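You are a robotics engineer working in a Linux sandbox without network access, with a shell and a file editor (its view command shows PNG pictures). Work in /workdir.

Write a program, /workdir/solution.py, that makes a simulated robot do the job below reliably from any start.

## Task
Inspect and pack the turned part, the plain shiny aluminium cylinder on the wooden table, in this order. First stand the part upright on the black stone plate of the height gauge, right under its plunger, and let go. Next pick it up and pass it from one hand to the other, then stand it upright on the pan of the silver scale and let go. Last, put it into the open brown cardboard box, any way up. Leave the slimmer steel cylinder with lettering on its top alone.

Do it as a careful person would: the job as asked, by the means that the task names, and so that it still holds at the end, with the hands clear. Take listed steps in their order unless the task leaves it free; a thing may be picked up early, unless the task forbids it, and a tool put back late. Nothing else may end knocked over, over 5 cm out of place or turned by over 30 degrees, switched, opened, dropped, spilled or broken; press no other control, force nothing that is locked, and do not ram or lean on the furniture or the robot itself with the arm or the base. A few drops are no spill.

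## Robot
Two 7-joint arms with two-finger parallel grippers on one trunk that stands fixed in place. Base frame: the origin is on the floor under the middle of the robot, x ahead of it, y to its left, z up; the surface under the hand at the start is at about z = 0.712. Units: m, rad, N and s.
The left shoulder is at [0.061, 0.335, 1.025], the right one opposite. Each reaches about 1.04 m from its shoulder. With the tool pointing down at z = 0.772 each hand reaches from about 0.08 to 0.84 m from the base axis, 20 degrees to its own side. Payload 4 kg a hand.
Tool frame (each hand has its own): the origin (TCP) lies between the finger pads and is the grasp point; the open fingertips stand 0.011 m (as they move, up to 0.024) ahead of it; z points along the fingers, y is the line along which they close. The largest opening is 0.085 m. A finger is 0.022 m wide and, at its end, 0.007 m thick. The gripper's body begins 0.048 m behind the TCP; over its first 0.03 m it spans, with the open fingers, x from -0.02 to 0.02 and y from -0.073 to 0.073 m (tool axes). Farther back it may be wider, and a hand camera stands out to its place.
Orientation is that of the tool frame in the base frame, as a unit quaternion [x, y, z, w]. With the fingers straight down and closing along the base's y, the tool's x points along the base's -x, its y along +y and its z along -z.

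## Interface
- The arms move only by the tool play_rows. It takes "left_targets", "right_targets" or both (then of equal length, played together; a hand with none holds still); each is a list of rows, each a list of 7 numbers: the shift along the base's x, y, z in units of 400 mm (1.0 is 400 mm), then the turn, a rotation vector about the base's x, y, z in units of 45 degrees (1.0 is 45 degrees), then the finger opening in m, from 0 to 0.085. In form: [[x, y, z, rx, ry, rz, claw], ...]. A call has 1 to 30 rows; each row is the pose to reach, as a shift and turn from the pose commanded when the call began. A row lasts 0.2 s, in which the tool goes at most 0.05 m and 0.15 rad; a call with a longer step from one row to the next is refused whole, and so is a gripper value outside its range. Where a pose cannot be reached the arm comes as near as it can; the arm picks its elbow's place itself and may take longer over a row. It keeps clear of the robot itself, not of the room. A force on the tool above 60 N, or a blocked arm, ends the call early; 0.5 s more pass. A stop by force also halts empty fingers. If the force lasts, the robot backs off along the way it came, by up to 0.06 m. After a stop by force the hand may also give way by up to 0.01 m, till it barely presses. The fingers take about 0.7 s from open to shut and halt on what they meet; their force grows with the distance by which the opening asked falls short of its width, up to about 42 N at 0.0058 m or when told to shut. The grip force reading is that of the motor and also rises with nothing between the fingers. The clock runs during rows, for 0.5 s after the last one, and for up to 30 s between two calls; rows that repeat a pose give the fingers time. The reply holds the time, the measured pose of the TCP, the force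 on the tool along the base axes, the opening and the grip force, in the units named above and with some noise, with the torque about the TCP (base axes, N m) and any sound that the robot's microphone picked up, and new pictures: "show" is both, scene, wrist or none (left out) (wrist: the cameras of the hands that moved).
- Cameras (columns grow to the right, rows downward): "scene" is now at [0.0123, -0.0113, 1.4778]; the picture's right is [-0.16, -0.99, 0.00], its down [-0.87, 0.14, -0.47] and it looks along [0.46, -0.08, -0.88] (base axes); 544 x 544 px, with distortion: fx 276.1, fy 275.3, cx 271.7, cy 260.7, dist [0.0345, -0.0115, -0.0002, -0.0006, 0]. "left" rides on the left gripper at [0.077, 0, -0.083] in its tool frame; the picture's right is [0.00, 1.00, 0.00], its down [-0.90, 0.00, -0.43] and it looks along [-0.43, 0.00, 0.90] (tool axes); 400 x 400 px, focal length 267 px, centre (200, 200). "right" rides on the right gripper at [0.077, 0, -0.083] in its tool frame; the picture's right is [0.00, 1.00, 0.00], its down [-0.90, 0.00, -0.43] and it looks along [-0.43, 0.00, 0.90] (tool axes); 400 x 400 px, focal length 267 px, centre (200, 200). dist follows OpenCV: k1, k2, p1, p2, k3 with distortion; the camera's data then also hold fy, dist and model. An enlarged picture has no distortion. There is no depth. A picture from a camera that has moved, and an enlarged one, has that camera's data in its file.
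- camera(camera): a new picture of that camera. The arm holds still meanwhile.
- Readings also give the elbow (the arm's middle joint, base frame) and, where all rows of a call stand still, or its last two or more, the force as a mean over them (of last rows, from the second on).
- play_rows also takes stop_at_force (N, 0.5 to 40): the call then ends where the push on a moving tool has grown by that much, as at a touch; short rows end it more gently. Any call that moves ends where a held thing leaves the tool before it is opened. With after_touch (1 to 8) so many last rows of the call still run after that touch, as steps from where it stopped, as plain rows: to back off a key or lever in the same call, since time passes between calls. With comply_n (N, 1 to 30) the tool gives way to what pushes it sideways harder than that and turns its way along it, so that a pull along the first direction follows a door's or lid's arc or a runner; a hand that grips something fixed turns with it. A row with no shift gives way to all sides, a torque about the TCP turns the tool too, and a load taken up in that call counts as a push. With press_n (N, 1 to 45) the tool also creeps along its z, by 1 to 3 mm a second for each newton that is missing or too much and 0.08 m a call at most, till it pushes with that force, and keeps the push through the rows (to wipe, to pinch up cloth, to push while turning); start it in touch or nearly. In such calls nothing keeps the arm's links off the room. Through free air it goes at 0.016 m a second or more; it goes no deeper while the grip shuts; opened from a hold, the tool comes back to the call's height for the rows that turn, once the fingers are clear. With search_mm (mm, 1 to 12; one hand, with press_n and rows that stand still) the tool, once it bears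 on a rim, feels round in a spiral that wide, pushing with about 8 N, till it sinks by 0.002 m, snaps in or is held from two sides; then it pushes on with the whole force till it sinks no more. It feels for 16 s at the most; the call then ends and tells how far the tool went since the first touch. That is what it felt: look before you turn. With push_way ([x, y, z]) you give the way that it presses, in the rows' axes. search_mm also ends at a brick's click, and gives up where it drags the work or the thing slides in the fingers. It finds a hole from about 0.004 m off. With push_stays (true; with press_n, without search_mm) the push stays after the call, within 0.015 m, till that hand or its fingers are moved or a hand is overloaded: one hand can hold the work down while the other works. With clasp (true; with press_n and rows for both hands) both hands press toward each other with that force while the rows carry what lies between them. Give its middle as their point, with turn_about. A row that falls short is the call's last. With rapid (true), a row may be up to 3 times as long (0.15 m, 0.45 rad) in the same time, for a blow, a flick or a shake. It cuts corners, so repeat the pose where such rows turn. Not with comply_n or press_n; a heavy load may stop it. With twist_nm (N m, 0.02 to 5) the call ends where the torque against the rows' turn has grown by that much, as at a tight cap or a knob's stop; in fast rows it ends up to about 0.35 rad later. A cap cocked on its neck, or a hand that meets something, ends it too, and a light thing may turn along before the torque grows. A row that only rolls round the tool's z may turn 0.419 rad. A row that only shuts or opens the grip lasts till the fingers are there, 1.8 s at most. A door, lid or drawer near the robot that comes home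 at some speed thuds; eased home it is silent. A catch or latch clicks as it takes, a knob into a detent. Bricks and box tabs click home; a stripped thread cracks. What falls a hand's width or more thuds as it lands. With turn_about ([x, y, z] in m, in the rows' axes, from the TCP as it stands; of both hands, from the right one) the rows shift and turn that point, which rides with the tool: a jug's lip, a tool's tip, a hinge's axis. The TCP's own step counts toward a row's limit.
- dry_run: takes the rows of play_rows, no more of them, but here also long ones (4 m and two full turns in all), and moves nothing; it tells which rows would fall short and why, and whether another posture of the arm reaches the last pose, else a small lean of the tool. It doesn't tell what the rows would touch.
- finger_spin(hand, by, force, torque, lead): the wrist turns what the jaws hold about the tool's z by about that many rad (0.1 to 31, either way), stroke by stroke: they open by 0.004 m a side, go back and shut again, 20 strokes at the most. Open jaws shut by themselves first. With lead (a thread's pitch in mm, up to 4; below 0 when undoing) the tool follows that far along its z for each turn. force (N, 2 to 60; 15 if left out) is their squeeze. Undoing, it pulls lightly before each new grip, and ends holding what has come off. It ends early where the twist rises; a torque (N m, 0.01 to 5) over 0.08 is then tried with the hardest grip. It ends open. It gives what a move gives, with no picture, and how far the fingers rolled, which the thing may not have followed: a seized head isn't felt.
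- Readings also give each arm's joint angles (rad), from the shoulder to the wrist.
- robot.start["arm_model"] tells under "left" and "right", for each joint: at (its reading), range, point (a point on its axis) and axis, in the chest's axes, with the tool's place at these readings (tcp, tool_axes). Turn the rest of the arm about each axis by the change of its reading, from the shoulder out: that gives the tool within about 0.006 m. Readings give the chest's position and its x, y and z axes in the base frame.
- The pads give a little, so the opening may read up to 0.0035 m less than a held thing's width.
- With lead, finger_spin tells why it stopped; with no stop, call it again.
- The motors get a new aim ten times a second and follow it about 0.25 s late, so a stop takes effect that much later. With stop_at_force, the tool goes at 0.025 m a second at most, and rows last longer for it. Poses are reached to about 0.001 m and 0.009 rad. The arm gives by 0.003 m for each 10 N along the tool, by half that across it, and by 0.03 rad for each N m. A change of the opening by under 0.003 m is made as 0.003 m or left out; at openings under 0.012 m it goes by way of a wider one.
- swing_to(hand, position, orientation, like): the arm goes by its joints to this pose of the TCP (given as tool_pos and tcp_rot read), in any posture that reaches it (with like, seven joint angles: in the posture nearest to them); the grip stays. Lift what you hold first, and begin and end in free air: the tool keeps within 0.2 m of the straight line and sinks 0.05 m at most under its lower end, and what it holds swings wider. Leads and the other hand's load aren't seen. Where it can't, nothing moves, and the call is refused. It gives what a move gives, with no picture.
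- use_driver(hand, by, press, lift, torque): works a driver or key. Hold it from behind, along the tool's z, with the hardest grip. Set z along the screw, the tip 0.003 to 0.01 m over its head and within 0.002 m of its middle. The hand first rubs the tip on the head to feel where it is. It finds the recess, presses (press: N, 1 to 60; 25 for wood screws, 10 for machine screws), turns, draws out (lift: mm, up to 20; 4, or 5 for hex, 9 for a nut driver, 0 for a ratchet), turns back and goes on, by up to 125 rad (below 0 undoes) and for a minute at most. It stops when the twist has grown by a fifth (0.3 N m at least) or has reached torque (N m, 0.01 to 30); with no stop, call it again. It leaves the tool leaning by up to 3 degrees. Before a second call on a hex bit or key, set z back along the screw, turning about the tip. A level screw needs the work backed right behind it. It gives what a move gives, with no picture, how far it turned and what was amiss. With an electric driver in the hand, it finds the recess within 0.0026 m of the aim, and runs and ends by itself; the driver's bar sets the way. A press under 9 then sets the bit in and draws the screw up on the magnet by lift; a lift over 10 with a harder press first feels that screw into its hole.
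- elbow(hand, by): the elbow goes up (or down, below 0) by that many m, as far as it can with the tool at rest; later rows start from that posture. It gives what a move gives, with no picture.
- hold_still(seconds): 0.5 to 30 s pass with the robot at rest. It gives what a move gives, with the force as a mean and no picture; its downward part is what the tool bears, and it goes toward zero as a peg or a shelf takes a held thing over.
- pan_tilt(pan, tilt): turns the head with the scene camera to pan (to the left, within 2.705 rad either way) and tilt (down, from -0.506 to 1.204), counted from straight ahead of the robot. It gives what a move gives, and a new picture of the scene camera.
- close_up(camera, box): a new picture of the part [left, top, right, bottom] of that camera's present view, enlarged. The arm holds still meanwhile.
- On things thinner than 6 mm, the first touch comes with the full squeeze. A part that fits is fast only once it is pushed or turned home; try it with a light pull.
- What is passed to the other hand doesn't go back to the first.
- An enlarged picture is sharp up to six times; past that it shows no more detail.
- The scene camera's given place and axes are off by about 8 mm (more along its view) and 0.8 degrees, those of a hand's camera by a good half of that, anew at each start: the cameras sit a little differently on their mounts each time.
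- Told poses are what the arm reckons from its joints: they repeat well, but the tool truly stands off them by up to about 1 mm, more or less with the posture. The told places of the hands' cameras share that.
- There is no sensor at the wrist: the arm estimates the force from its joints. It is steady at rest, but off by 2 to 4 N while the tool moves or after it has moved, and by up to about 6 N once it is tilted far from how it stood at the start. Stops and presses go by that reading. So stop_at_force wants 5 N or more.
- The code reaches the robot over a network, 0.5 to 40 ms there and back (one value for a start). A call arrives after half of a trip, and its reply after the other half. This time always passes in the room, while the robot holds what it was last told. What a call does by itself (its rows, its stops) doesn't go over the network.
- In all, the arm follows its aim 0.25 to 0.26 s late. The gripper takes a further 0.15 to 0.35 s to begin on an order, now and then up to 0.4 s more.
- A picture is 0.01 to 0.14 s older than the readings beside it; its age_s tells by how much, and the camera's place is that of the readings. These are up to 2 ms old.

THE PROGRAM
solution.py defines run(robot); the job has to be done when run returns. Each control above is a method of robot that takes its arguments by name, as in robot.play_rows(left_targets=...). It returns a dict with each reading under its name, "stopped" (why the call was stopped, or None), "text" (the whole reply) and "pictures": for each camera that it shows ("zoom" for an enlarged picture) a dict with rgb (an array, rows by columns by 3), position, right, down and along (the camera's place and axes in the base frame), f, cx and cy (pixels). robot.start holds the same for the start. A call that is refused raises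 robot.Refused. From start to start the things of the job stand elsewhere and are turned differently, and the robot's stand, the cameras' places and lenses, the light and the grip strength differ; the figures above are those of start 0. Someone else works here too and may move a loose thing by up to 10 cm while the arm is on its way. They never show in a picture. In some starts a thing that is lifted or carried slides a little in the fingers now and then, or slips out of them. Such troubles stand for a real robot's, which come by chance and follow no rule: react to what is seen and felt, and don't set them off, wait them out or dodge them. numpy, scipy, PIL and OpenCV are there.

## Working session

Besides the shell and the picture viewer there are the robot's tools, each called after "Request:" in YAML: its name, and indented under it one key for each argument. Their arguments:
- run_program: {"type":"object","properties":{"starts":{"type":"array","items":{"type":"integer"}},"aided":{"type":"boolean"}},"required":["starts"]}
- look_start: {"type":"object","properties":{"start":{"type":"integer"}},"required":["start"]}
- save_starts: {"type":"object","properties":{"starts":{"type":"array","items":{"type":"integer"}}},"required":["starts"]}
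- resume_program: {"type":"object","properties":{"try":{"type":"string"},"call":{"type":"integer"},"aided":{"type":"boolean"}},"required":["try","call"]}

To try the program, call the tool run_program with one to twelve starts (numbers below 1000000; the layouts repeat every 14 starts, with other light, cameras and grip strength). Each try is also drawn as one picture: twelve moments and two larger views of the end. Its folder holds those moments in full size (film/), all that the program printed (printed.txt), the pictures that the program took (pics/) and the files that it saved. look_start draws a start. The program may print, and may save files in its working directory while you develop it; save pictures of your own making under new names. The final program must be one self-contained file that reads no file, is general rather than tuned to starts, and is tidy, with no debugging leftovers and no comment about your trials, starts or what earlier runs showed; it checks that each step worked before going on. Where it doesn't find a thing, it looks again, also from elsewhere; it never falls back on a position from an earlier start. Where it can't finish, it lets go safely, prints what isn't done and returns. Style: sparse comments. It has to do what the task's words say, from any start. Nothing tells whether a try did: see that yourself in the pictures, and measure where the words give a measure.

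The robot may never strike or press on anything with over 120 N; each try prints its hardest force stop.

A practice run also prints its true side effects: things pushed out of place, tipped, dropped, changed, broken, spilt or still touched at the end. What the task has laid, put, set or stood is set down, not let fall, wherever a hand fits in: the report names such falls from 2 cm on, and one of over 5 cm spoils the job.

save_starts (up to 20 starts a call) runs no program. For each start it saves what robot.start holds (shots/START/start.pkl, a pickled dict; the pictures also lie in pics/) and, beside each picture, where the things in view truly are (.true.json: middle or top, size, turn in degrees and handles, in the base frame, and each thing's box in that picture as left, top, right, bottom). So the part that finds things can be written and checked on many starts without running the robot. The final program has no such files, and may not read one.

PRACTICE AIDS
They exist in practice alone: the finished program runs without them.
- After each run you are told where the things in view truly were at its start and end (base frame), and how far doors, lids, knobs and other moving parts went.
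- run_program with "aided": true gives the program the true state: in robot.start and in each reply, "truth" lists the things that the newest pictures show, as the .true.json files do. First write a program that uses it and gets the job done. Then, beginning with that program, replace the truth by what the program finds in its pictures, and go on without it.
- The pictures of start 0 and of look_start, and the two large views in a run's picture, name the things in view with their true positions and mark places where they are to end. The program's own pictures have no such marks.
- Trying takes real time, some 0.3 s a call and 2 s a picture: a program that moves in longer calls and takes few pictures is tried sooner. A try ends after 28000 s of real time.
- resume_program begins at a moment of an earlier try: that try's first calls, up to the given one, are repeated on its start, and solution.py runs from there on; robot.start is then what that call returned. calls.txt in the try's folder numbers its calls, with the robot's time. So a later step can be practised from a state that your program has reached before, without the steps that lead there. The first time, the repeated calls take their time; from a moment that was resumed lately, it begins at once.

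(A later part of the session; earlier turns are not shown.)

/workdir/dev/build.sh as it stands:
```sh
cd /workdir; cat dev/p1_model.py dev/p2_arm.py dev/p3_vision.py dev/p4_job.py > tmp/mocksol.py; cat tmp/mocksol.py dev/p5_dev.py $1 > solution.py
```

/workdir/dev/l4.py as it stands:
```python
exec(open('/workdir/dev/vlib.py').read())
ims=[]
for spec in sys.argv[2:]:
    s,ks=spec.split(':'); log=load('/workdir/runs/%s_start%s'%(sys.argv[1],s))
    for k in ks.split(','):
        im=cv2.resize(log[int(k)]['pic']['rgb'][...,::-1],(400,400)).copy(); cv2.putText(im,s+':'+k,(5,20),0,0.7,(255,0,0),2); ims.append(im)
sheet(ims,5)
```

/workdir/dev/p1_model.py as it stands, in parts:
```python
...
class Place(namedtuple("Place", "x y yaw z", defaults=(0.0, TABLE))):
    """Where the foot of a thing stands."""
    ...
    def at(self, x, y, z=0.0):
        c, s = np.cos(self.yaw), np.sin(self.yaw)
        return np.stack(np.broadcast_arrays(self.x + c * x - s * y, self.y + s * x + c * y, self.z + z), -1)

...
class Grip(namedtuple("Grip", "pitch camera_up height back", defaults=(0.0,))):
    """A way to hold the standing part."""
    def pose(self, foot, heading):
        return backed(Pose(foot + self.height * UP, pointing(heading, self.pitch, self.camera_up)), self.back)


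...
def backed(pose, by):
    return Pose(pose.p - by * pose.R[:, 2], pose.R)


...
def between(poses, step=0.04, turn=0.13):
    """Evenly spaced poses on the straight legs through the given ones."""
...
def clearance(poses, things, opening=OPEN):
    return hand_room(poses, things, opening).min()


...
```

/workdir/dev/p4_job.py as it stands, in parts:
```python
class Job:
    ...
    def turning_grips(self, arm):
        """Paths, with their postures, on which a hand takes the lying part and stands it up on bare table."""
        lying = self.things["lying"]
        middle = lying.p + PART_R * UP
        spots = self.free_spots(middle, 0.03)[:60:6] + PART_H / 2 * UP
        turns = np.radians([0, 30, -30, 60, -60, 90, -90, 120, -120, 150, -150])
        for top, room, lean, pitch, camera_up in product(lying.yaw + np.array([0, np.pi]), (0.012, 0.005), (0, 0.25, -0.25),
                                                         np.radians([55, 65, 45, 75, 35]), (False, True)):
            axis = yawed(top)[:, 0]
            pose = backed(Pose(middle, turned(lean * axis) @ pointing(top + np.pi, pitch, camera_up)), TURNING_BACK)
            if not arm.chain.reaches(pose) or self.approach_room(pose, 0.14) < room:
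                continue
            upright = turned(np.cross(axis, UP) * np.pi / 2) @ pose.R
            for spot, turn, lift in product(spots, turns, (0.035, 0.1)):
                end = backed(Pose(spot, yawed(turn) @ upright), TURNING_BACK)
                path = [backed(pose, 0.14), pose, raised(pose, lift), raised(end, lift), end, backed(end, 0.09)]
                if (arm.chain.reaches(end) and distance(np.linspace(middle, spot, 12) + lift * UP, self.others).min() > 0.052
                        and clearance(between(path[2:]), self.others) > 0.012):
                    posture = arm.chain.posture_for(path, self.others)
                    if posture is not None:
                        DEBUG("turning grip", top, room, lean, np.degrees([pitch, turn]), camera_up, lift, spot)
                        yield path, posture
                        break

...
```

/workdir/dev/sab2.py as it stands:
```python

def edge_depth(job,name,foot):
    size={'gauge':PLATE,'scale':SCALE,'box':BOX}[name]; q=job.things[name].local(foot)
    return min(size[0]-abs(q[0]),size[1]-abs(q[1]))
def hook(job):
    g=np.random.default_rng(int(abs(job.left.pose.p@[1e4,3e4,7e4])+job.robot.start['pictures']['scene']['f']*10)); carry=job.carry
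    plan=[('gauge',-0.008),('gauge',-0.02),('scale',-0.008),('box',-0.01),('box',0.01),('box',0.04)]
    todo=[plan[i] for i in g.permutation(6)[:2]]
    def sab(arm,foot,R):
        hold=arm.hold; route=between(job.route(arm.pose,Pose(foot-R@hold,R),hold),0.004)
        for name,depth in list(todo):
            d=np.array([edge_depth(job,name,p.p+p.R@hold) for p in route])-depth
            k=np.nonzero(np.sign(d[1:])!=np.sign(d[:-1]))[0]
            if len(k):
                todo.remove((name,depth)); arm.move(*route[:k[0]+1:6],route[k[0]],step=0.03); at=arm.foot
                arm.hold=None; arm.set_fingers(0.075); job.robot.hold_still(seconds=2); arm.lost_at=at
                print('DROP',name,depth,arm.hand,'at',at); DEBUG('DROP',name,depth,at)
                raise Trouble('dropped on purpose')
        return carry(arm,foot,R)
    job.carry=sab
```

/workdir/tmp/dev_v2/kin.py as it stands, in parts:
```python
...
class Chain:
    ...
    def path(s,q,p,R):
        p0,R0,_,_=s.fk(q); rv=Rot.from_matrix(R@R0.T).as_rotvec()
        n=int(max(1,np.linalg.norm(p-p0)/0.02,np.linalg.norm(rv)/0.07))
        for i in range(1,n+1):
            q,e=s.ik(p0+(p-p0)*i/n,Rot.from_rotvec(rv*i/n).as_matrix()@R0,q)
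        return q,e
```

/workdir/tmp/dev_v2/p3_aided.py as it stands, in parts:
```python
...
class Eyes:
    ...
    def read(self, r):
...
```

```bash
cd /workdir; python3 - <<'EOF'
s=open('dev/p4_job.py').read()
s=s.replace("clearance(between(path[2:]), self.others) > 0.012):","clearance(between(path[2:]), self.others) > room):")
s=s.replace("product(spots, turns, (0.035, 0.1)):","product(spots, turns, (0.035, 0.07, 0.11)):")
open('dev/p4_job.py','w').write(s)
EOF
sh dev/build.sh dev/sab2.py
(OMP_NUM_THREADS=1 python3 dev/l3.py 0 14 > tmp/m1.txt 2>&1 &  OMP_NUM_THREADS=1 python3 dev/l3.py 14 42 > tmp/m2.txt 2>&1; wait); cat tmp/m1.txt tmp/m2.txt | cut -c1-250; OMP_NUM_THREADS=1 python3 dev/mock.py 36 37 -d -v | cut -c1-200 | head -30;  OMP_NUM_THREADS=1 python3 dev/mock.py 53 54 -d -v | cut -c1-200 | head -30
```

```text
8 left gauge [0.76 0.07 0.71] -83 upside down room 0.068
8 left gauge [0.8  0.08 0.71] -77 upside down room 0.063
8 right box [ 0.59 -0.15  0.71] 20 upside down room 0.068
9 left gauge [ 0.64 -0.05  0.71] -88 upside down room 0.065
10 left gauge [ 0.62 -0.03  0.71] -79 upside down room 0.064
11 right box [ 0.65 -0.21  0.71] 359 upside down room 0.054
68 none 0 top up 62 max time 2.603757381439209
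14 right scale [ 0.48 -0.2   0.71] 181 none room 0.037 0.0
19 right box [ 0.61 -0.17  0.71] 18 upside down room 0.071
22 left gauge [0.75 0.07 0.71] -77 upside down room 0.068
22 left gauge [0.8  0.08 0.71] -101 upside down room 0.063
31 right scale [ 0.54 -0.12  0.71] 169 upside down room 0.059
36 left gauge [0.77 0.07 0.71] -82 upside down room 0.068
36 left gauge [0.8  0.08 0.71] -101 none room 0.063 0.2
39 right scale [0.82 0.03 0.71] 96 none room 0.067 0.0
130 none 3 top up 122 max time 1.8274941444396973
    top grip left [ 75.         -36.62789923] True 0.02 [ 0.42255831  0.96782406 -0.53851507  0.95964985  0.52034519  1.06023801
 -0.25821305]
    grip 0.064 0
    STOPPED touch 0.064
    set down True [-4.10209620e-04 -9.18111387e-05  0.00000000e+00]
    side grip -35.0 [-0.58903203  1.13464972 -0.48815327  1.90799921  0.91550999 -0.74452478
  0.16576212]
    grip 0.064 0
    confirm [-6.17250444e-05  8.12858429e-05  9.60766718e-04]
    side grip -35.0 [-0.46862332  1.20994823 -0.47661806  1.48776757  1.17326809 -0.56628625
 -0.24159448]
    side grip -35.0 [-0.46862332  1.20994823 -0.47661806  1.48776757  1.17326809 -0.56628625
 -0.24159448]
    grip 0.064 0
    meeting [0.72  0.03  0.787] [-90.  52.  30.] [-0.00776652  1.0641961  -0.50706841  0.72499318 -0.21666566  1.25869865
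 -1.73929292]
    STOPPED the held thing left the tool 0
    TROUBLE the part slipped out of the left hand 131.1000000000004 129.10000000000045
    TROUBLE the left hand finds no grip on the part 200.50000000000003 177.40000000000006
    TROUBLE the left hand finds no grip on the part 258.7999999999998 235.69999999999985
    TROUBLE the left hand finds no grip on the part 317.09999999999957 293.9999999999996
    TROUBLE the left hand finds no grip on the part 375.39999999999935 352.2999999999994
    TROUBLE the left hand finds no grip on the part 433.69999999999914 410.59999999999917
    TROUBLE the left hand finds no grip on the part 491.9999999999989 468.89999999999895
    TROUBLE the left hand finds no grip on the part 550.299999999999 527.1999999999989
    TROUBLE the left hand finds no grip on the part 608.5999999999999 585.4999999999998
    TROUBLE the left hand finds no grip on the part 666.9000000000008 643.8000000000006
36 [('left', 'gauge')]['Trouble: the left hand finds no grip on the part', 'Trouble: the left hand finds no grip on the part', 'Not done: the part was not passed to the other hand, nor stood on the sc
    top grip left [ 60.         -22.44384108] True 0.02 [ 0.06019267  0.86283353 -0.60028773  1.40122662  0.86407074  0.5710346
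 -0.6168144 ]
    grip 0.064 0
    STOPPED the held thing left the tool 0
    TROUBLE the part slipped out of the left hand 74.20000000000012 38.5
    side grip -35.0 [-0.75667511  1.12532544 -0.48223408  2.12638527  0.96296957 -0.83774794
  0.31228821]
    side grip -35.0 [-0.75667511  1.12532544 -0.48223408  2.12638527  0.96296957 -0.83774794
  0.31228821]
    grip 0.064 0
    confirm [-1.28570289e-05  6.37976575e-05  9.93985077e-04]
    side grip -35.0 [-0.61599945  1.15329699 -0.48632778  1.75771269  1.09475525 -0.67025447
 -0.02669386]
    side grip -35.0 [-0.61599945  1.15329699 -0.48632778  1.75771269  1.09475525 -0.67025447
 -0.02669386]
    grip 0.064 0
    meeting [0.66  0.06  0.787] [-90.  52.  15.] [-0.03086408  0.92837352 -0.55737359  1.05590861 -0.2265728   1.04606053
 -1.75673166]
    STOPPED the held thing left the tool 0
    TROUBLE the part slipped out of the right hand 189.3999999999986 194.89999999999844
    TROUBLE the right hand finds no grip on the part 273.299999999998 242.49999999999807
    TROUBLE the right hand finds no grip on the part 331.5999999999978 300.79999999999785
    TROUBLE the right hand finds no grip on the part 389.8999999999976 359.09999999999764
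    TROUBLE the right hand finds no grip on the part 448.1999999999974 417.3999999999974
    TROUBLE the right hand finds no grip on the part 506.49999999999716 475.6999999999972
    TROUBLE the right hand finds no grip on the part 564.7999999999973 533.9999999999972
    TROUBLE the right hand finds no grip on the part 623.0999999999982 592.299999999998
    TROUBLE the right hand finds no grip on the part 681.3999999999991 650.5999999999989
    TROUBLE the right hand finds no grip on the part 739.6999999999999 708.8999999999997
53 [('left', 'flat'), ('right', 'scale')]['Trouble: the right hand finds no grip on the part', 'Trouble: the right hand finds no grip on the part', 'Not done: the part was not stood on the scale, nor 
```

Request:
run_program:
  starts: [0,1,2,3,5,6,7,8,9,13]
  aided: true

```text
start 0: the program ran to its end; ended at 2068 s after 1095 calls; force stops 0; side effects: none; picture: runs/013_start0/film.png
truly, at the start (base frame, m): turned aluminium part middle [0.387, 0.115, 0.746], turned 160.0 degrees; measuring spot top [0.65, 0.32, 0.752], turned 180.0 degrees; bench scale pan top [0.635, -0.098, 0.73], turned 180.0 degrees; small shipping box middle [0.371, -0.329, 0.751], turned -114.0 degrees; bench scale middle [0.635, -0.08, 0.721], turned 180.0 degrees; bench scale tare button middle [0.58, 0.006, 0.731], slid to -0.0 (shut 0.0, open 0.002); steel setting master middle [0.295, 0.3, 0.746], turned 180.0 degrees; height gauge middle [0.615, 0.32, 0.832], turned 180.0 degrees
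truly, at the end (base frame, m): turned aluminium part middle [0.434, -0.279, 0.824], turned 154.0 degrees; measuring spot top [0.651, 0.32, 0.752], turned 180.0 degrees; bench scale pan top [0.635, -0.098, 0.73], turned 180.0 degrees; small shipping box middle [0.371, -0.329, 0.751], turned -114.0 degrees; steel setting master middle [0.295, 0.3, 0.746], turned 180.0 degrees; height gauge middle [0.616, 0.32, 0.832], turned 180.0 degrees
truly, parts that move: bench scale tare button slides from 0 (shut) to 2 (open) mm: -0 at the start, -0 to -0 on the way, -0 at the end; zero button slides from 0 (shut) to 4 (open) mm: -0 at the start, -0 to -0 on the way, -0 at the end; gauge plunger slides from 0 (shut) to 10 (open) mm: -0 at the start, -0 to 0.9 on the way, -0 at the end
DROP gauge -0.02 left at [0.506  0.2189 0.7694]
Trouble: dropped on purpose
Trouble: the left hand could not grip the part
Trouble: the left hand could not grip the part
Trouble: the left hand could not grip the part
Trouble: the left hand could not grip the part
Trouble: the left hand could not grip the part
Trouble: the left hand could not grip the part
Trouble: the left hand could not grip the part
DROP box 0.01 right at [ 0.4334 -0.2768  0.8053]
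Trouble: dropped on purpose
Trouble: the part is not where it seemed to be
Trouble: the part is not where it seemed to be
Trouble: the part is not where it seemed to be
Trouble: the left arm fell short
Trouble: the part is not where it seemed to be
Trouble: the part is not where it seemed to be
Trouble: the part is not where it seemed to be
Trouble: the left arm fell short
Trouble: the part is not where it seemed to be
Not done: the part was not put into the box

start 1: the program ran to its end; ended at 787 s after 416 calls; force stops 0; side effects: none; picture: runs/013_start1/film.png
truly, at the start (base frame, m): turned aluminium part middle [0.603, -0.043, 0.746], turned -99.0 degrees; measuring spot top [0.755, 0.305, 0.752], turned 180.0 degrees; bench scale pan top [0.74, -0.113, 0.73], turned 180.0 degrees; small shipping box middle [0.402, -0.347, 0.751], turned -90.0 degrees; steel setting master middle [0.4, 0.285, 0.746], turned 180.0 degrees; bench scale tare button middle [0.685, -0.009, 0.731], slid to -0.0 (shut 0.0, open 0.002)
truly, at the end (base frame, m): turned aluminium part middle [0.4, -0.345, 0.75], turned 62.0 degrees; measuring spot top [0.755, 0.305, 0.752], turned 180.0 degrees; bench scale pan top [0.74, -0.113, 0.73], turned 180.0 degrees; small shipping box middle [0.402, -0.347, 0.751], turned -90.0 degrees; steel setting master middle [0.4, 0.285, 0.746], turned 180.0 degrees
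truly, parts that move: bench scale tare button slides from 0 (shut) to 2 (open) mm: -0 at the start, -0 to -0 on the way, -0 at the end; zero button slides from 0 (shut) to 4 (open) mm: -0 at the start, -0 to -0 on the way, -0 at the end; gauge plunger slides from 0 (shut) to 10 (open) mm: -0 at the start, -0 to 0.8 on the way, -0 at the end
DROP gauge -0.008 left at [0.6283 0.214  0.7692]
Trouble: dropped on purpose
DROP scale -0.008 right at [ 0.6454 -0.0764  0.7504]
Trouble: dropped on purpose
Trouble: the part is not where it seemed to be
Trouble: the part has slid in the right hand
Trouble: the part is not where it seemed to be
Done.

start 2: the program ran to its end; ended at 480 s after 264 calls; force stops 0; side effects: none; picture: runs/013_start2/film.png
truly, at the start (base frame, m): turned aluminium part middle [0.389, 0.088, 0.746], turned 89.0 degrees; measuring spot top [0.705, 0.206, 0.752], turned 180.0 degrees; bench scale pan top [0.69, -0.212, 0.73], turned 180.0 degrees; small shipping box middle [0.325, -0.085, 0.751], turned 141.0 degrees; zero button middle [0.692, 0.218, 0.89], slid to -0.0 (shut 0.0, open 0.004); steel setting master middle [0.35, 0.186, 0.746], turned 180.0 degrees; gauge plunger middle [0.71, 0.206, 0.831], slid to -0.0 (shut 0.0, open 0.01); height gauge middle [0.67, 0.206, 0.832], turned 180.0 degrees; bench scale tare button middle [0.635, -0.108, 0.731], slid to -0.0 (shut 0.0, open 0.002)
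truly, at the end (base frame, m): turned aluminium part middle [0.319, -0.078, 0.75], turned -72.0 degrees; measuring spot top [0.705, 0.206, 0.752], turned 180.0 degrees; bench scale pan top [0.69, -0.212, 0.73], turned 180.0 degrees; small shipping box middle [0.318, -0.08, 0.751], turned 143.0 degrees
truly, parts that move: zero button slides from 0 (shut) to 4 (open) mm: -0 at the start, -0 to -0 on the way, -0 at the end; gauge plunger slides from 0 (shut) to 10 (open) mm: -0 at the start, -0 to 0.8 on the way, -0 at the end; bench scale tare button slides from 0 (shut) to 2 (open) mm: -0 at the start, -0 to -0 on the way, -0 at the end
DROP gauge -0.008 left at [0.5096 0.1607 0.7698]
Trouble: dropped on purpose
DROP box -0.01 right at [ 0.4184 -0.1164  0.8068]
Trouble: dropped on purpose
Done.

start 3: the program ran to its end; ended at 523 s after 296 calls; force stops 0; side effects: none; picture: runs/013_start3/film.png
truly, at the start (base frame, m): turned aluminium part middle [0.375, 0.069, 0.746], turned 5.0 degrees; measuring spot top [0.705, 0.236, 0.752], turned 180.0 degrees; bench scale pan top [0.69, -0.182, 0.73], turned 180.0 degrees; small shipping box middle [0.442, -0.278, 0.751], turned -157.0 degrees; zero button middle [0.692, 0.248, 0.89], slid to -0.0 (shut 0.0, open 0.004); gauge plunger middle [0.71, 0.236, 0.831], slid to -0.0 (shut 0.0, open 0.01); height gauge middle [0.67, 0.236, 0.832], turned 180.0 degrees; steel setting master middle [0.35, 0.216, 0.746], turned 180.0 degrees; bench scale middle [0.69, -0.164, 0.721], turned 180.0 degrees; bench scale tare button middle [0.635, -0.078, 0.731], slid to -0.0 (shut 0.0, open 0.002)
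truly, at the end (base frame, m): turned aluminium part middle [0.445, -0.28, 0.75], turned 68.0 degrees; measuring spot top [0.705, 0.236, 0.752], turned 180.0 degrees; bench scale pan top [0.69, -0.182, 0.73], turned 180.0 degrees; small shipping box middle [0.442, -0.278, 0.751], turned -157.0 degrees; steel setting master middle [0.35, 0.216, 0.746], turned 180.0 degrees
truly, parts that move: zero button slides from 0 (shut) to 4 (open) mm: -0 at the start, -0 to -0 on the way, -0 at the end; gauge plunger slides from 0 (shut) to 10 (open) mm: -0 at the start, -0 to 0.8 on the way, -0 at the end; bench scale tare button slides from 0 (shut) to 2 (open) mm: -0 at the start, -0 to -0 on the way, -0 at the end
DROP gauge -0.02 left at [0.4993 0.1572 0.7694]
Trouble: dropped on purpose
Trouble: the part slipped out of the right hand
Trouble: the part has slid in the right hand
Done.

start 5: the program ran to its end; ended at 275 s after 164 calls; force stops 0; side effects: part was dropped, not set down; picture: runs/013_start5/film.png
truly, at the start (base frame, m): turned aluminium part middle [0.555, 0.156, 0.746], turned 138.0 degrees; measuring spot top [0.855, 0.374, 0.752], turned 180.0 degrees; bench scale pan top [0.84, -0.044, 0.73], turned 180.0 degrees; small shipping box middle [0.446, -0.223, 0.751], turned -128.0 degrees; steel setting master middle [0.5, 0.354, 0.746], turned 180.0 degrees; bench scale tare button middle [0.785, 0.06, 0.731], slid to -0.0 (shut 0.0, open 0.002); gauge plunger middle [0.86, 0.374, 0.831], slid to -0.0 (shut 0.0, open 0.01); height gauge middle [0.82, 0.374, 0.832], turned 180.0 degrees
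truly, at the end (base frame, m): turned aluminium part middle [0.461, -0.217, 0.75], turned -33.0 degrees; measuring spot top [0.855, 0.374, 0.752], turned 180.0 degrees; bench scale pan top [0.84, -0.044, 0.73], turned 180.0 degrees; small shipping box middle [0.446, -0.223, 0.751], turned -128.0 degrees; steel setting master middle [0.5, 0.354, 0.746], turned 180.0 degrees
truly, parts that move: bench scale tare button slides from 0 (shut) to 2 (open) mm: -0 at the start, -0 to -0 on the way, -0 at the end; gauge plunger slides from 0 (shut) to 10 (open) mm: -0 at the start, -0 to 0.8 on the way, -0 at the end; zero button slides from 0 (shut) to 4 (open) mm: -0 at the start, -0 to -0 on the way, -0 at the end
DROP box 0.04 right at [ 0.4602 -0.2169  0.8053]
Trouble: dropped on purpose
Done.

start 6: the program ran to its end; ended at 395 s after 216 calls; force stops 0; side effects: part was dropped, not set down; picture: runs/013_start6/film.png
truly, at the start (base frame, m): turned aluminium part middle [0.562, 0.087, 0.746], turned -179.0 degrees; measuring spot top [0.705, 0.288, 0.752], turned 180.0 degrees; bench scale pan top [0.69, -0.13, 0.73], turned 180.0 degrees; small shipping box middle [0.398, -0.386, 0.751], turned -76.0 degrees; steel setting master middle [0.35, 0.268, 0.746], turned 180.0 degrees; bench scale tare button middle [0.635, -0.026, 0.731], slid to -0.0 (shut 0.0, open 0.002); height gauge middle [0.67, 0.288, 0.832], turned 180.0 degrees
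truly, at the end (base frame, m): turned aluminium part middle [0.417, -0.361, 0.748], turned 103.0 degrees; measuring spot top [0.705, 0.288, 0.752], turned 180.0 degrees; bench scale pan top [0.69, -0.13, 0.73], turned 180.0 degrees; small shipping box middle [0.413, -0.382, 0.751], turned -77.0 degrees; steel setting master middle [0.35, 0.268, 0.746], turned 180.0 degrees
truly, parts that move: bench scale tare button slides from 0 (shut) to 2 (open) mm: -0 at the start, -0 to -0 on the way, -0 at the end; zero button slides from 0 (shut) to 4 (open) mm: -0 at the start, -0 to -0 on the way, -0 at the end; gauge plunger slides from 0 (shut) to 10 (open) mm: -0 at the start, -0 to 0.8 on the way, -0 at the end
DROP scale -0.008 right at [ 0.5956 -0.1019  0.7525]
Trouble: dropped on purpose
DROP box 0.01 right at [ 0.4323 -0.3571  0.8059]
Trouble: dropped on purpose
Done.

start 7: the program ran to its end; ended at 524 s after 284 calls; force stops 0; side effects: box was pushed out of place; picture: runs/013_start7/film.png
truly, at the start (base frame, m): turned aluminium part middle [0.497, -0.051, 0.746], turned -179.0 degrees; measuring spot top [0.724, 0.12, 0.752], turned 180.0 degrees; bench scale pan top [0.709, -0.298, 0.73], turned 180.0 degrees; small shipping box middle [0.383, -0.327, 0.751], turned 91.0 degrees; steel setting master middle [0.369, 0.1, 0.746], turned 180.0 degrees; zero button middle [0.711, 0.132, 0.89], slid to -0.0 (shut 0.0, open 0.004); gauge plunger middle [0.729, 0.12, 0.831], slid to -0.0 (shut 0.0, open 0.01); bench scale middle [0.709, -0.28, 0.721], turned 180.0 degrees; bench scale tare button middle [0.654, -0.194, 0.731], slid to -0.0 (shut 0.0, open 0.002); height gauge middle [0.689, 0.12, 0.832], turned 180.0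 degrees
truly, at the end (base frame, m): turned aluminium part middle [0.333, -0.32, 0.75], turned 143.0 degrees; measuring spot top [0.724, 0.12, 0.752], turned 180.0 degrees; bench scale pan top [0.709, -0.298, 0.73], turned 180.0 degrees; small shipping box middle [0.333, -0.32, 0.751], turned 89.0 degrees
truly, parts that move: zero button slides from 0 (shut) to 4 (open) mm: -0 at the start, -0 to -0 on the way, -0 at the end; gauge plunger slides from 0 (shut) to 10 (open) mm: -0 at the start, -0 to 0.8 on the way, -0 at the end; bench scale tare button slides from 0 (shut) to 2 (open) mm: -0 at the start, -0 to -0 on the way, -0 at the end
DROP gauge -0.008 left at [0.6066 0.0282 0.7692]
Trouble: dropped on purpose
Trouble: the part has slid in the left hand
DROP box 0.04 right at [ 0.3924 -0.3283  0.8061]
Trouble: dropped on purpose
Done.

start 8: the program ran to its end; ended at 513 s after 300 calls; force stops 0; side effects: box was pushed out of place; picture: runs/013_start8/film.png
truly, at the start (base frame, m): turned aluminium part middle [0.726, -0.092, 0.746], turned -146.0 degrees; measuring spot top [0.887, 0.22, 0.752], turned 180.0 degrees; bench scale pan top [0.872, -0.198, 0.73], turned 180.0 degrees; small shipping box middle [0.441, -0.146, 0.751], turned -172.0 degrees; steel setting master middle [0.532, 0.2, 0.746], turned 180.0 degrees
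truly, at the end (base frame, m): turned aluminium part middle [0.338, -0.163, 0.75], turned -22.0 degrees; measuring spot top [0.887, 0.22, 0.752], turned 180.0 degrees; bench scale pan top [0.872, -0.198, 0.73], turned 180.0 degrees; small shipping box middle [0.337, -0.162, 0.751], turned -168.0 degrees
truly, parts that move: bench scale tare button slides from 0 (shut) to 2 (open) mm: -0 at the start, -0 to -0 on the way, -0 at the end; gauge plunger slides from 0 (shut) to 10 (open) mm: -0 at the start, -0 to 0.8 on the way, -0 at the end; zero button slides from 0 (shut) to 4 (open) mm: -0 at the start, -0 to -0 on the way, -0 at the end
DROP box 0.04 right at [ 0.4863 -0.1407  0.8061]
Trouble: dropped on purpose
DROP box -0.01 right at [ 0.4639 -0.1343  0.8059]
Trouble: dropped on purpose
Trouble: the part is not where it seemed to be
Done.

start 9: the program ran to its end; ended at 889 s after 486 calls; force stops 0; side effects: none; picture: runs/013_start9/film.png
truly, at the start (base frame, m): turned aluminium part middle [0.389, -0.009, 0.746], turned 121.0 degrees; measuring spot top [0.755, 0.098, 0.752], turned -180.0 degrees; bench scale pan top [0.74, -0.32, 0.73], turned 180.0 degrees; small shipping box middle [0.445, -0.276, 0.751], turned -63.0 degrees; steel setting master middle [0.4, 0.078, 0.746], turned 180.0 degrees; zero button middle [0.742, 0.11, 0.89], slid to -0.0 (shut 0.0, open 0.004); bench scale tare button middle [0.685, -0.216, 0.731], slid to -0.0 (shut 0.0, open 0.002); gauge plunger middle [0.76, 0.098, 0.831], slid to -0.0 (shut 0.0, open 0.01); bench scale middle [0.74, -0.302, 0.721], turned 180.0 degrees; height gauge middle [0.72, 0.098, 0.832], turned -180.0 degrees
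truly, at the end (base frame, m): turned aluminium part middle [0.445, -0.276, 0.75], turned -64.0 degrees; measuring spot top [0.755, 0.098, 0.752], turned -180.0 degrees; bench scale pan top [0.74, -0.32, 0.73], turned -180.0 degrees; small shipping box middle [0.443, -0.277, 0.751], turned -63.0 degrees
truly, parts that move: zero button slides from 0 (shut) to 4 (open) mm: -0 at the start, -0 to -0 on the way, -0 at the end; bench scale tare button slides from 0 (shut) to 2 (open) mm: -0 at the start, -0 to -0 on the way, -0 at the end; gauge plunger slides from 0 (shut) to 10 (open) mm: -0 at the start, -0 to 0.8 on the way, -0 at the end
Trouble: the part slipped out of the left hand
Trouble: the part slipped out of the left hand
Trouble: the part slipped out of the right hand
DROP box -0.01 right at [ 0.5168 -0.288   0.8063]
Trouble: dropped on purpose
Trouble: the part is not where it was
Trouble: the part is not where it seemed to be
Trouble: the part is not where it seemed to be
Done.

start 13: the program ran to its end; ended at 1008 s after 561 calls; force stops 0; side effects: none; picture: runs/013_start13/film.png
truly, at the start (base frame, m): turned aluminium part middle [0.45, -0.044, 0.746], turned -140.0 degrees; measuring spot top [0.717, 0.22, 0.752], turned 180.0 degrees; bench scale pan top [0.702, -0.198, 0.73], turned 180.0 degrees; small shipping box middle [0.307, -0.445, 0.751], turned 81.0 degrees; steel setting master middle [0.362, 0.2, 0.746], turned 180.0 degrees; bench scale tare button middle [0.647, -0.094, 0.731], slid to -0.0 (shut 0.0, open 0.002); height gauge middle [0.682, 0.22, 0.832], turned 180.0 degrees; bench scale middle [0.702, -0.18, 0.721], turned 180.0 degrees
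truly, at the end (base frame, m): turned aluminium part middle [0.304, -0.444, 0.75], turned 37.0 degrees; measuring spot top [0.717, 0.22, 0.752], turned 180.0 degrees; bench scale pan top [0.702, -0.198, 0.73], turned 180.0 degrees; small shipping box middle [0.307, -0.445, 0.751], turned 81.0 degrees
truly, parts that move: bench scale tare button slides from 0 (shut) to 2 (open) mm: -0 at the start, -0 to -0 on the way, -0 at the end; zero button slides from 0 (shut) to 4 (open) mm: -0 at the start, -0 to -0 on the way, -0 at the end; gauge plunger slides from 0 (shut) to 10 (open) mm: -0 at the start, -0 to 0.8 on the way, -0 at the end
DROP gauge -0.02 left at [0.5877 0.1185 0.7706]
Trouble: dropped on purpose
Trouble: the left hand could not grip the part
Trouble: the left hand could not grip the part
Trouble: the left hand could not grip the part
Trouble: the left hand could not grip the part
Trouble: the part has slid in the left hand
Trouble: the part has slid in the left hand
Trouble: the part slipped out of the right hand
Done.
```

```bash
cd /workdir; for s in 0 13; do echo "=== $s"; sed -n '/DROP/,$p' runs/013_start$s/log.txt | cut -c1-170 | grep -v "overview" | sed -n '11,48p'; done; for s in 7 8 5; do echo "=== $s"; sed -n '/DROP box/,$p' runs/013_start$s/log.txt | grep "DROP\|measure box\|grip\|TROUBLE\|STOPPED\|take again" | cut -c1-170; done; grep -A3 "survey" runs/013_start1/log.txt | grep survey | cut -c1-250;  grep -B4 "seemed" runs/013_start{1,9}/log.txt | cut -c1-200
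```

```text
=== 0
measure master 0.79 [0.2935 0.298  0.     0.712 ]
pic 21 inspect left true part [0.521 0.165 0.    0.7  ] (90,)
measure part 0.21 [0.4985 0.1669 0.     0.712 ]
measure lying 0.51 [0.5168 0.1656 1.55   0.712 ]
turning grip 4.691592653589794 0.012 0 [ 55. 120.] False 0.035 [0.5168 0.1656 0.746 ]
pic 22 take left true part [0.521 0.165 0.    0.7  ] (90,)
measure lying 0.51 [0.5221 0.1724 4.7041 0.712 ]
pic 23 take left true part [0.521 0.165 0.    0.7  ] (90,)
measure lying 0.43 [0.5225 0.169  4.7291 0.712 ]
pic 24 take left true part [0.521 0.165 0.    0.7  ] (90,)
measure lying 0.31 [0.533  0.0906 4.9291 0.712 ]
take again [ 0.0105 -0.0784  0.    ]
pic 25 take left true part [0.521 0.165 0.    0.7  ] (90,)
measure lying 0.52 [0.5225 0.1713 4.7041 0.712 ]
turning grip 4.704092653589794 0.012 0 [ 55. 120.] False 0.035 [0.5225 0.1713 0.746 ]
pic 26 take left true part [0.521 0.165 0.    0.7  ] (90,)
measure lying 0.46 [0.5217 0.1735 4.7041 0.712 ]
pic 27 take left true part [0.521 0.165 0.    0.7  ] (90,)
measure lying 0.36 [0.5217 0.1705 4.7291 0.712 ]
pic 28 take left true part [0.521 0.165 0.    0.7  ] (90,)
measure lying 0.36 [0.6548 0.2448 4.1291 0.752 ]
take again [0.1331 0.0742 0.04  ]
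pic 29 take left true part [0.521 0.165 0.    0.7  ] (90,)
measure lying 0.47 [0.5221 0.1705 4.7041 0.712 ]
turning grip 4.704092653589793 0.012 0 [ 55. 120.] False 0.035 [0.5221 0.1705 0.746 ]
pic 30 take left true part [0.521 0.165 0.    0.7  ] (90,)
measure lying 0.51 [0.5225 0.1724 4.7041 0.712 ]
pic 31 take left true part [0.521 0.165 0.    0.7  ] (90,)
measure lying 0.37 [0.5213 0.1694 4.7291 0.712 ]
pic 32 take left true part [0.521 0.165 0.    0.7  ] (90,)
measure lying 0.3 [0.5356 0.1296 5.4291 0.712 ]
take again [ 0.0142 -0.0398  0.    ]
pic 33 take left true part [0.521 0.165 0.    0.7  ] (90,)
measure lying 0.5 [0.5228 0.1713 4.7166 0.712 ]
turning grip 4.7165926535897915 0.012 0 [ 55. 120.] False 0.035 [0.5228 0.1713 0.746 ]
pic 34 take left true part [0.521 0.165 0.    0.7  ] (90,)
measure lying 0.48 [0.5221 0.1716 4.7166 0.712 ]
pic 35 take left true part [0.521 0.165 0.    0.7  ] (90,)
=== 13
measure master 0.78 [0.3625 0.202  0.     0.712 ]
pic 18 inspect left true part [0.609  0.061  0.0349 0.711 ] (90,)
measure part 0.22 [0.5917 0.0645 0.     0.712 ]
measure lying 0.47 [0.6098 0.0615 1.6    0.712 ]
turning grip 4.741592653589793 0.005 0 [75. 90.] False 0.035 [0.6098 0.0615 0.746 ]
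pic 19 take left true part [0.609  0.061  0.0349 0.711 ] (90,)
measure lying 0.49 [0.6083 0.06   4.7541 0.712 ]
pic 20 take left true part [0.609  0.061  0.0349 0.711 ] (90,)
measure lying 0.4 [0.7463 0.1211 4.1041 0.712 ]
take again [0.138  0.0611 0.    ]
pic 21 take left true part [0.609  0.061  0.0349 0.711 ] (90,)
measure lying 0.5 [0.6091 0.0607 4.7416 0.712 ]
turning grip 4.741592653589793 0.005 0 [75. 90.] False 0.035 [0.6091 0.0607 0.746 ]
pic 22 take left true part [0.609  0.061  0.0349 0.711 ] (90,)
measure lying 0.53 [0.6087 0.0604 4.7416 0.712 ]
pic 23 take left true part [0.609  0.061  0.0349 0.711 ] (90,)
measure lying 0.42 [0.7486 0.1215 4.1041 0.712 ]
take again [0.1399 0.0611 0.    ]
pic 24 take left true part [0.609  0.061  0.0349 0.711 ] (90,)
measure lying 0.52 [0.6083 0.0607 4.7541 0.712 ]
turning grip 4.754092653589793 0.005 0 [75. 90.] False 0.035 [0.6083 0.0607 0.746 ]
pic 25 take left true part [0.609  0.061  0.0349 0.711 ] (90,)
measure lying 0.5 [0.6087 0.0607 4.7416 0.712 ]
pic 26 take left true part [0.609  0.061  0.0349 0.711 ] (90,)
measure lying 0.41 [0.7452 0.1219 4.1166 0.712 ]
take again [0.1365 0.0611 0.    ]
pic 27 take left true part [0.609  0.061  0.0349 0.711 ] (90,)
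measure lying 0.54 [0.6083 0.0607 4.7666 0.712 ]
turning grip 4.766592653589794 0.005 0 [75. 90.] False 0.035 [0.6083 0.0607 0.746 ]
pic 28 take left true part [0.609  0.061  0.0349 0.711 ] (90,)
measure lying 0.51 [0.6087 0.0607 4.7541 0.712 ]
pic 29 take left true part [0.609  0.061  0.0349 0.711 ] (90,)
measure lying 0.42 [0.7456 0.1234 4.1416 0.712 ]
take again [0.1369 0.0626 0.    ]
pic 30 take left true part [0.609  0.061  0.0349 0.711 ] (90,)
measure lying 0.53 [0.6087 0.0604 4.7541 0.712 ]
TROUBLE the left hand could not grip the part 179.8 132.0
survey part [(np.float64(0.35), array([0.846 , 0.4205, 0.    , 0.712 ])), (0.5, array([0.6087, 0.0604, 4.7541, 0.712 ]))]
=== 7
DROP box 0.04 [ 0.3924 -0.3283  0.8061]
TROUBLE dropped on purpose 377.5 397.1
measure box 0.67 [ 0.332  -0.319  -1.5925  0.712 ]
top grip right [  75.     -181.2435] True 0.02 [-0.4469  0.6717 -0.731   1.6492  0.3855  1.257   2.7227]
grip 0.0645 44.1
measure box 0.6 [ 0.3315 -0.3195 -1.5925  0.712 ]
=== 8
DROP box 0.04 [ 0.4863 -0.1407  0.8061]
TROUBLE dropped on purpose 173.7 193.7
measure box 0.66 [ 0.372  -0.1655  0.2112  0.712 ]
top grip right [90.     26.0922] True 0.02 [ 0.015   0.6796 -0.7147  1.5613  0.4849  1.0846 -0.3946]
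grip 0.0647 29.0
DROP box -0.01 [ 0.4639 -0.1343  0.8059]
TROUBLE dropped on purpose 254.8 270.3
measure box 0.65 [ 0.336  -0.1635  0.2194  0.712 ]
TROUBLE the part is not where it seemed to be 279.0 316.0
measure box 0.64 [ 0.3355 -0.164   0.2194  0.712 ]
turning grip 0.275 0.012 0 [ 65. 120.] False 0.035 [ 0.4809 -0.0776  0.746 ]
grip 0.0647 28.6
top grip right [90.     31.9335] True 0.02 [ 0.1163  0.6782 -0.7154  1.5642  0.4848  1.0833 -0.3957]
grip 0.0647 28.9
measure box 0.62 [ 0.336  -0.164   0.2194  0.712 ]
=== 5
DROP box 0.04 [ 0.4602 -0.2169  0.8053]
TROUBLE dropped on purpose 184.1 203.7
measure box 0.54 [ 0.446  -0.223   0.9181  0.712 ]
survey part [(np.float64(0.73), array([ 0.5995, -0.041 ,  0.    ,  0.712 ]))]
survey part [(np.float64(0.5), array([0.851 , 0.4305, 0.    , 0.712 ])), (0.5, array([0.6283, 0.214 , 0.    , 0.712 ]))]
survey part [(np.float64(0.51), array([0.851, 0.431, 0.   , 0.712])), (0.5, array([ 0.6454, -0.0764,  0.    ,  0.712 ]))]
survey part [(np.float64(0.55), array([ 0.615, -0.074,  0.   ,  0.712]))]
survey part [(np.float64(0.5), array([0.851 , 0.4305, 0.    , 0.712 ])), (0.5, array([ 0.6985, -0.1001,  0.    ,  0.73  ]))]
survey part [(np.float64(0.67), array([ 0.716, -0.098,  0.   ,  0.73 ]))]
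runs/013_start1/log.txt-measure master 0.84 [0.4005 0.2855 0.     0.712 ]
runs/013_start1/log.txt-pic 62 inspect left true part [ 0.625  -0.073   1.4835  0.711 ] (20,)
runs/013_start1/log.txt-measure part 0.22 [0.816  0.3825 0.     0.752 ]
runs/013_start1/log.txt-measure lying 0.17 [ 0.815   0.3657 -0.0125  0.752 ]
runs/013_start1/log.txt:TROUBLE the part is not where it seemed to be 373.9 351.9
--
runs/013_start1/log.txt-measure master 0.84 [0.401  0.2855 0.     0.712 ]
runs/013_start1/log.txt-pic 94 inspect left true part [ 0.716  -0.098   1.4137  0.73  ] (0,)
runs/013_start1/log.txt-measure part 0.19 [0.8165 0.383  0.     0.752 ]
runs/013_start1/log.txt-measure lying 0.17 [ 0.8154  0.3667 -0.0125  0.752 ]
runs/013_start1/log.txt:TROUBLE the part is not where it seemed to be 590.7 568.8
--
runs/013_start9/log.txt-measure scale 0.64 [ 0.74   -0.3038  0.0081  0.712 ]
runs/013_start9/log.txt-pic 110 inspect right true part [ 0.536  -0.279  -1.0996  0.709 ] (90,)
runs/013_start9/log.txt-measure part 0.21 [ 0.4555 -0.3292 -0.425   0.716 ]
runs/013_start9/log.txt-measure lying 0.28 [ 0.543  -0.2775  0.475   0.712 ]
runs/013_start9/log.txt:TROUBLE the part is not where it seemed to be 548.1 587.2
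--
runs/013_start9/log.txt-measure scale 0.66 [ 0.7412 -0.3037  0.      0.712 ]
runs/013_start9/log.txt-pic 124 inspect right true part [ 0.536  -0.279  -1.0996  0.709 ] (90,)
runs/013_start9/log.txt-measure part 0.21 [ 0.5398 -0.2855  0.5     0.712 ]
runs/013_start9/log.txt-measure lying 0.38 [ 0.5375 -0.2805  0.475   0.712 ]
runs/013_start9/log.txt:TROUBLE the part is not where it seemed to be 620.1 690.8
```

```bash
cd /workdir; grep -B5 -m1 "fell short" runs/013_start0/log.txt | cut -c1-200; grep -c . runs/013_start0/log.txt; grep "refused\|no way" runs/013_*/log.txt | cut -c1-220 | head; python3 dev/l4.py 013 9:110,124 13:20,21 0:24; cat > dev/l6.py <<'EOF'
exec(open('/workdir/dev/p1_model.py').read())
T={'box':Place(0.4,0,0)}
for h in (0.049,0.054,0.058):
  for op in (0.085,):
    print(h,[round(clearance(between([backed(Grip(np.pi/2,True,h).pose(T['box'].at(x,0.008,0.004),np.pi/2),0.14),Grip(np.pi/2,True,h).pose(T['box'].at(x,0.008,0.004),np.pi/2)],0.005),T,op),4).item() for x in (0,0.005,0.01,0.015,0.02,0.025,0.03)])
EOF
python3 dev/l6.py
```

```text
refused it found no way there; nothing moved
refused it found no way there; nothing moved
refused it found no way there; nothing moved
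refused it found no way there; nothing moved
refused it found no way there; nothing moved
TROUBLE the left arm fell short 1460.9 1427.5
764
runs/013_start0/log.txt:refused it found no way there; nothing moved
runs/013_start0/log.txt:refused it found no way there; nothing moved
runs/013_start0/log.txt:refused it found no way there; nothing moved
runs/013_start0/log.txt:refused it found no way there; nothing moved
runs/013_start0/log.txt:refused it found no way there; nothing moved
runs/013_start0/log.txt:refused it found no way there; nothing moved
runs/013_start0/log.txt:refused it found no way there; nothing moved
runs/013_start0/log.txt:refused it found no way there; nothing moved
runs/013_start0/log.txt:refused it found no way there; nothing moved
runs/013_start0/log.txt:refused it found no way there; nothing moved
0.049 [0.0124, 0.0078, 0.0034, -0.0005, -0.0036, -0.005, -0.0095]
0.054 [0.0146, 0.0104, 0.0066, 0.0033, 0.0005, -0.0045, -0.0095]
0.058 [0.0168, 0.013, 0.0095, 0.0055, 0.0005, -0.0045, -0.0095]
```

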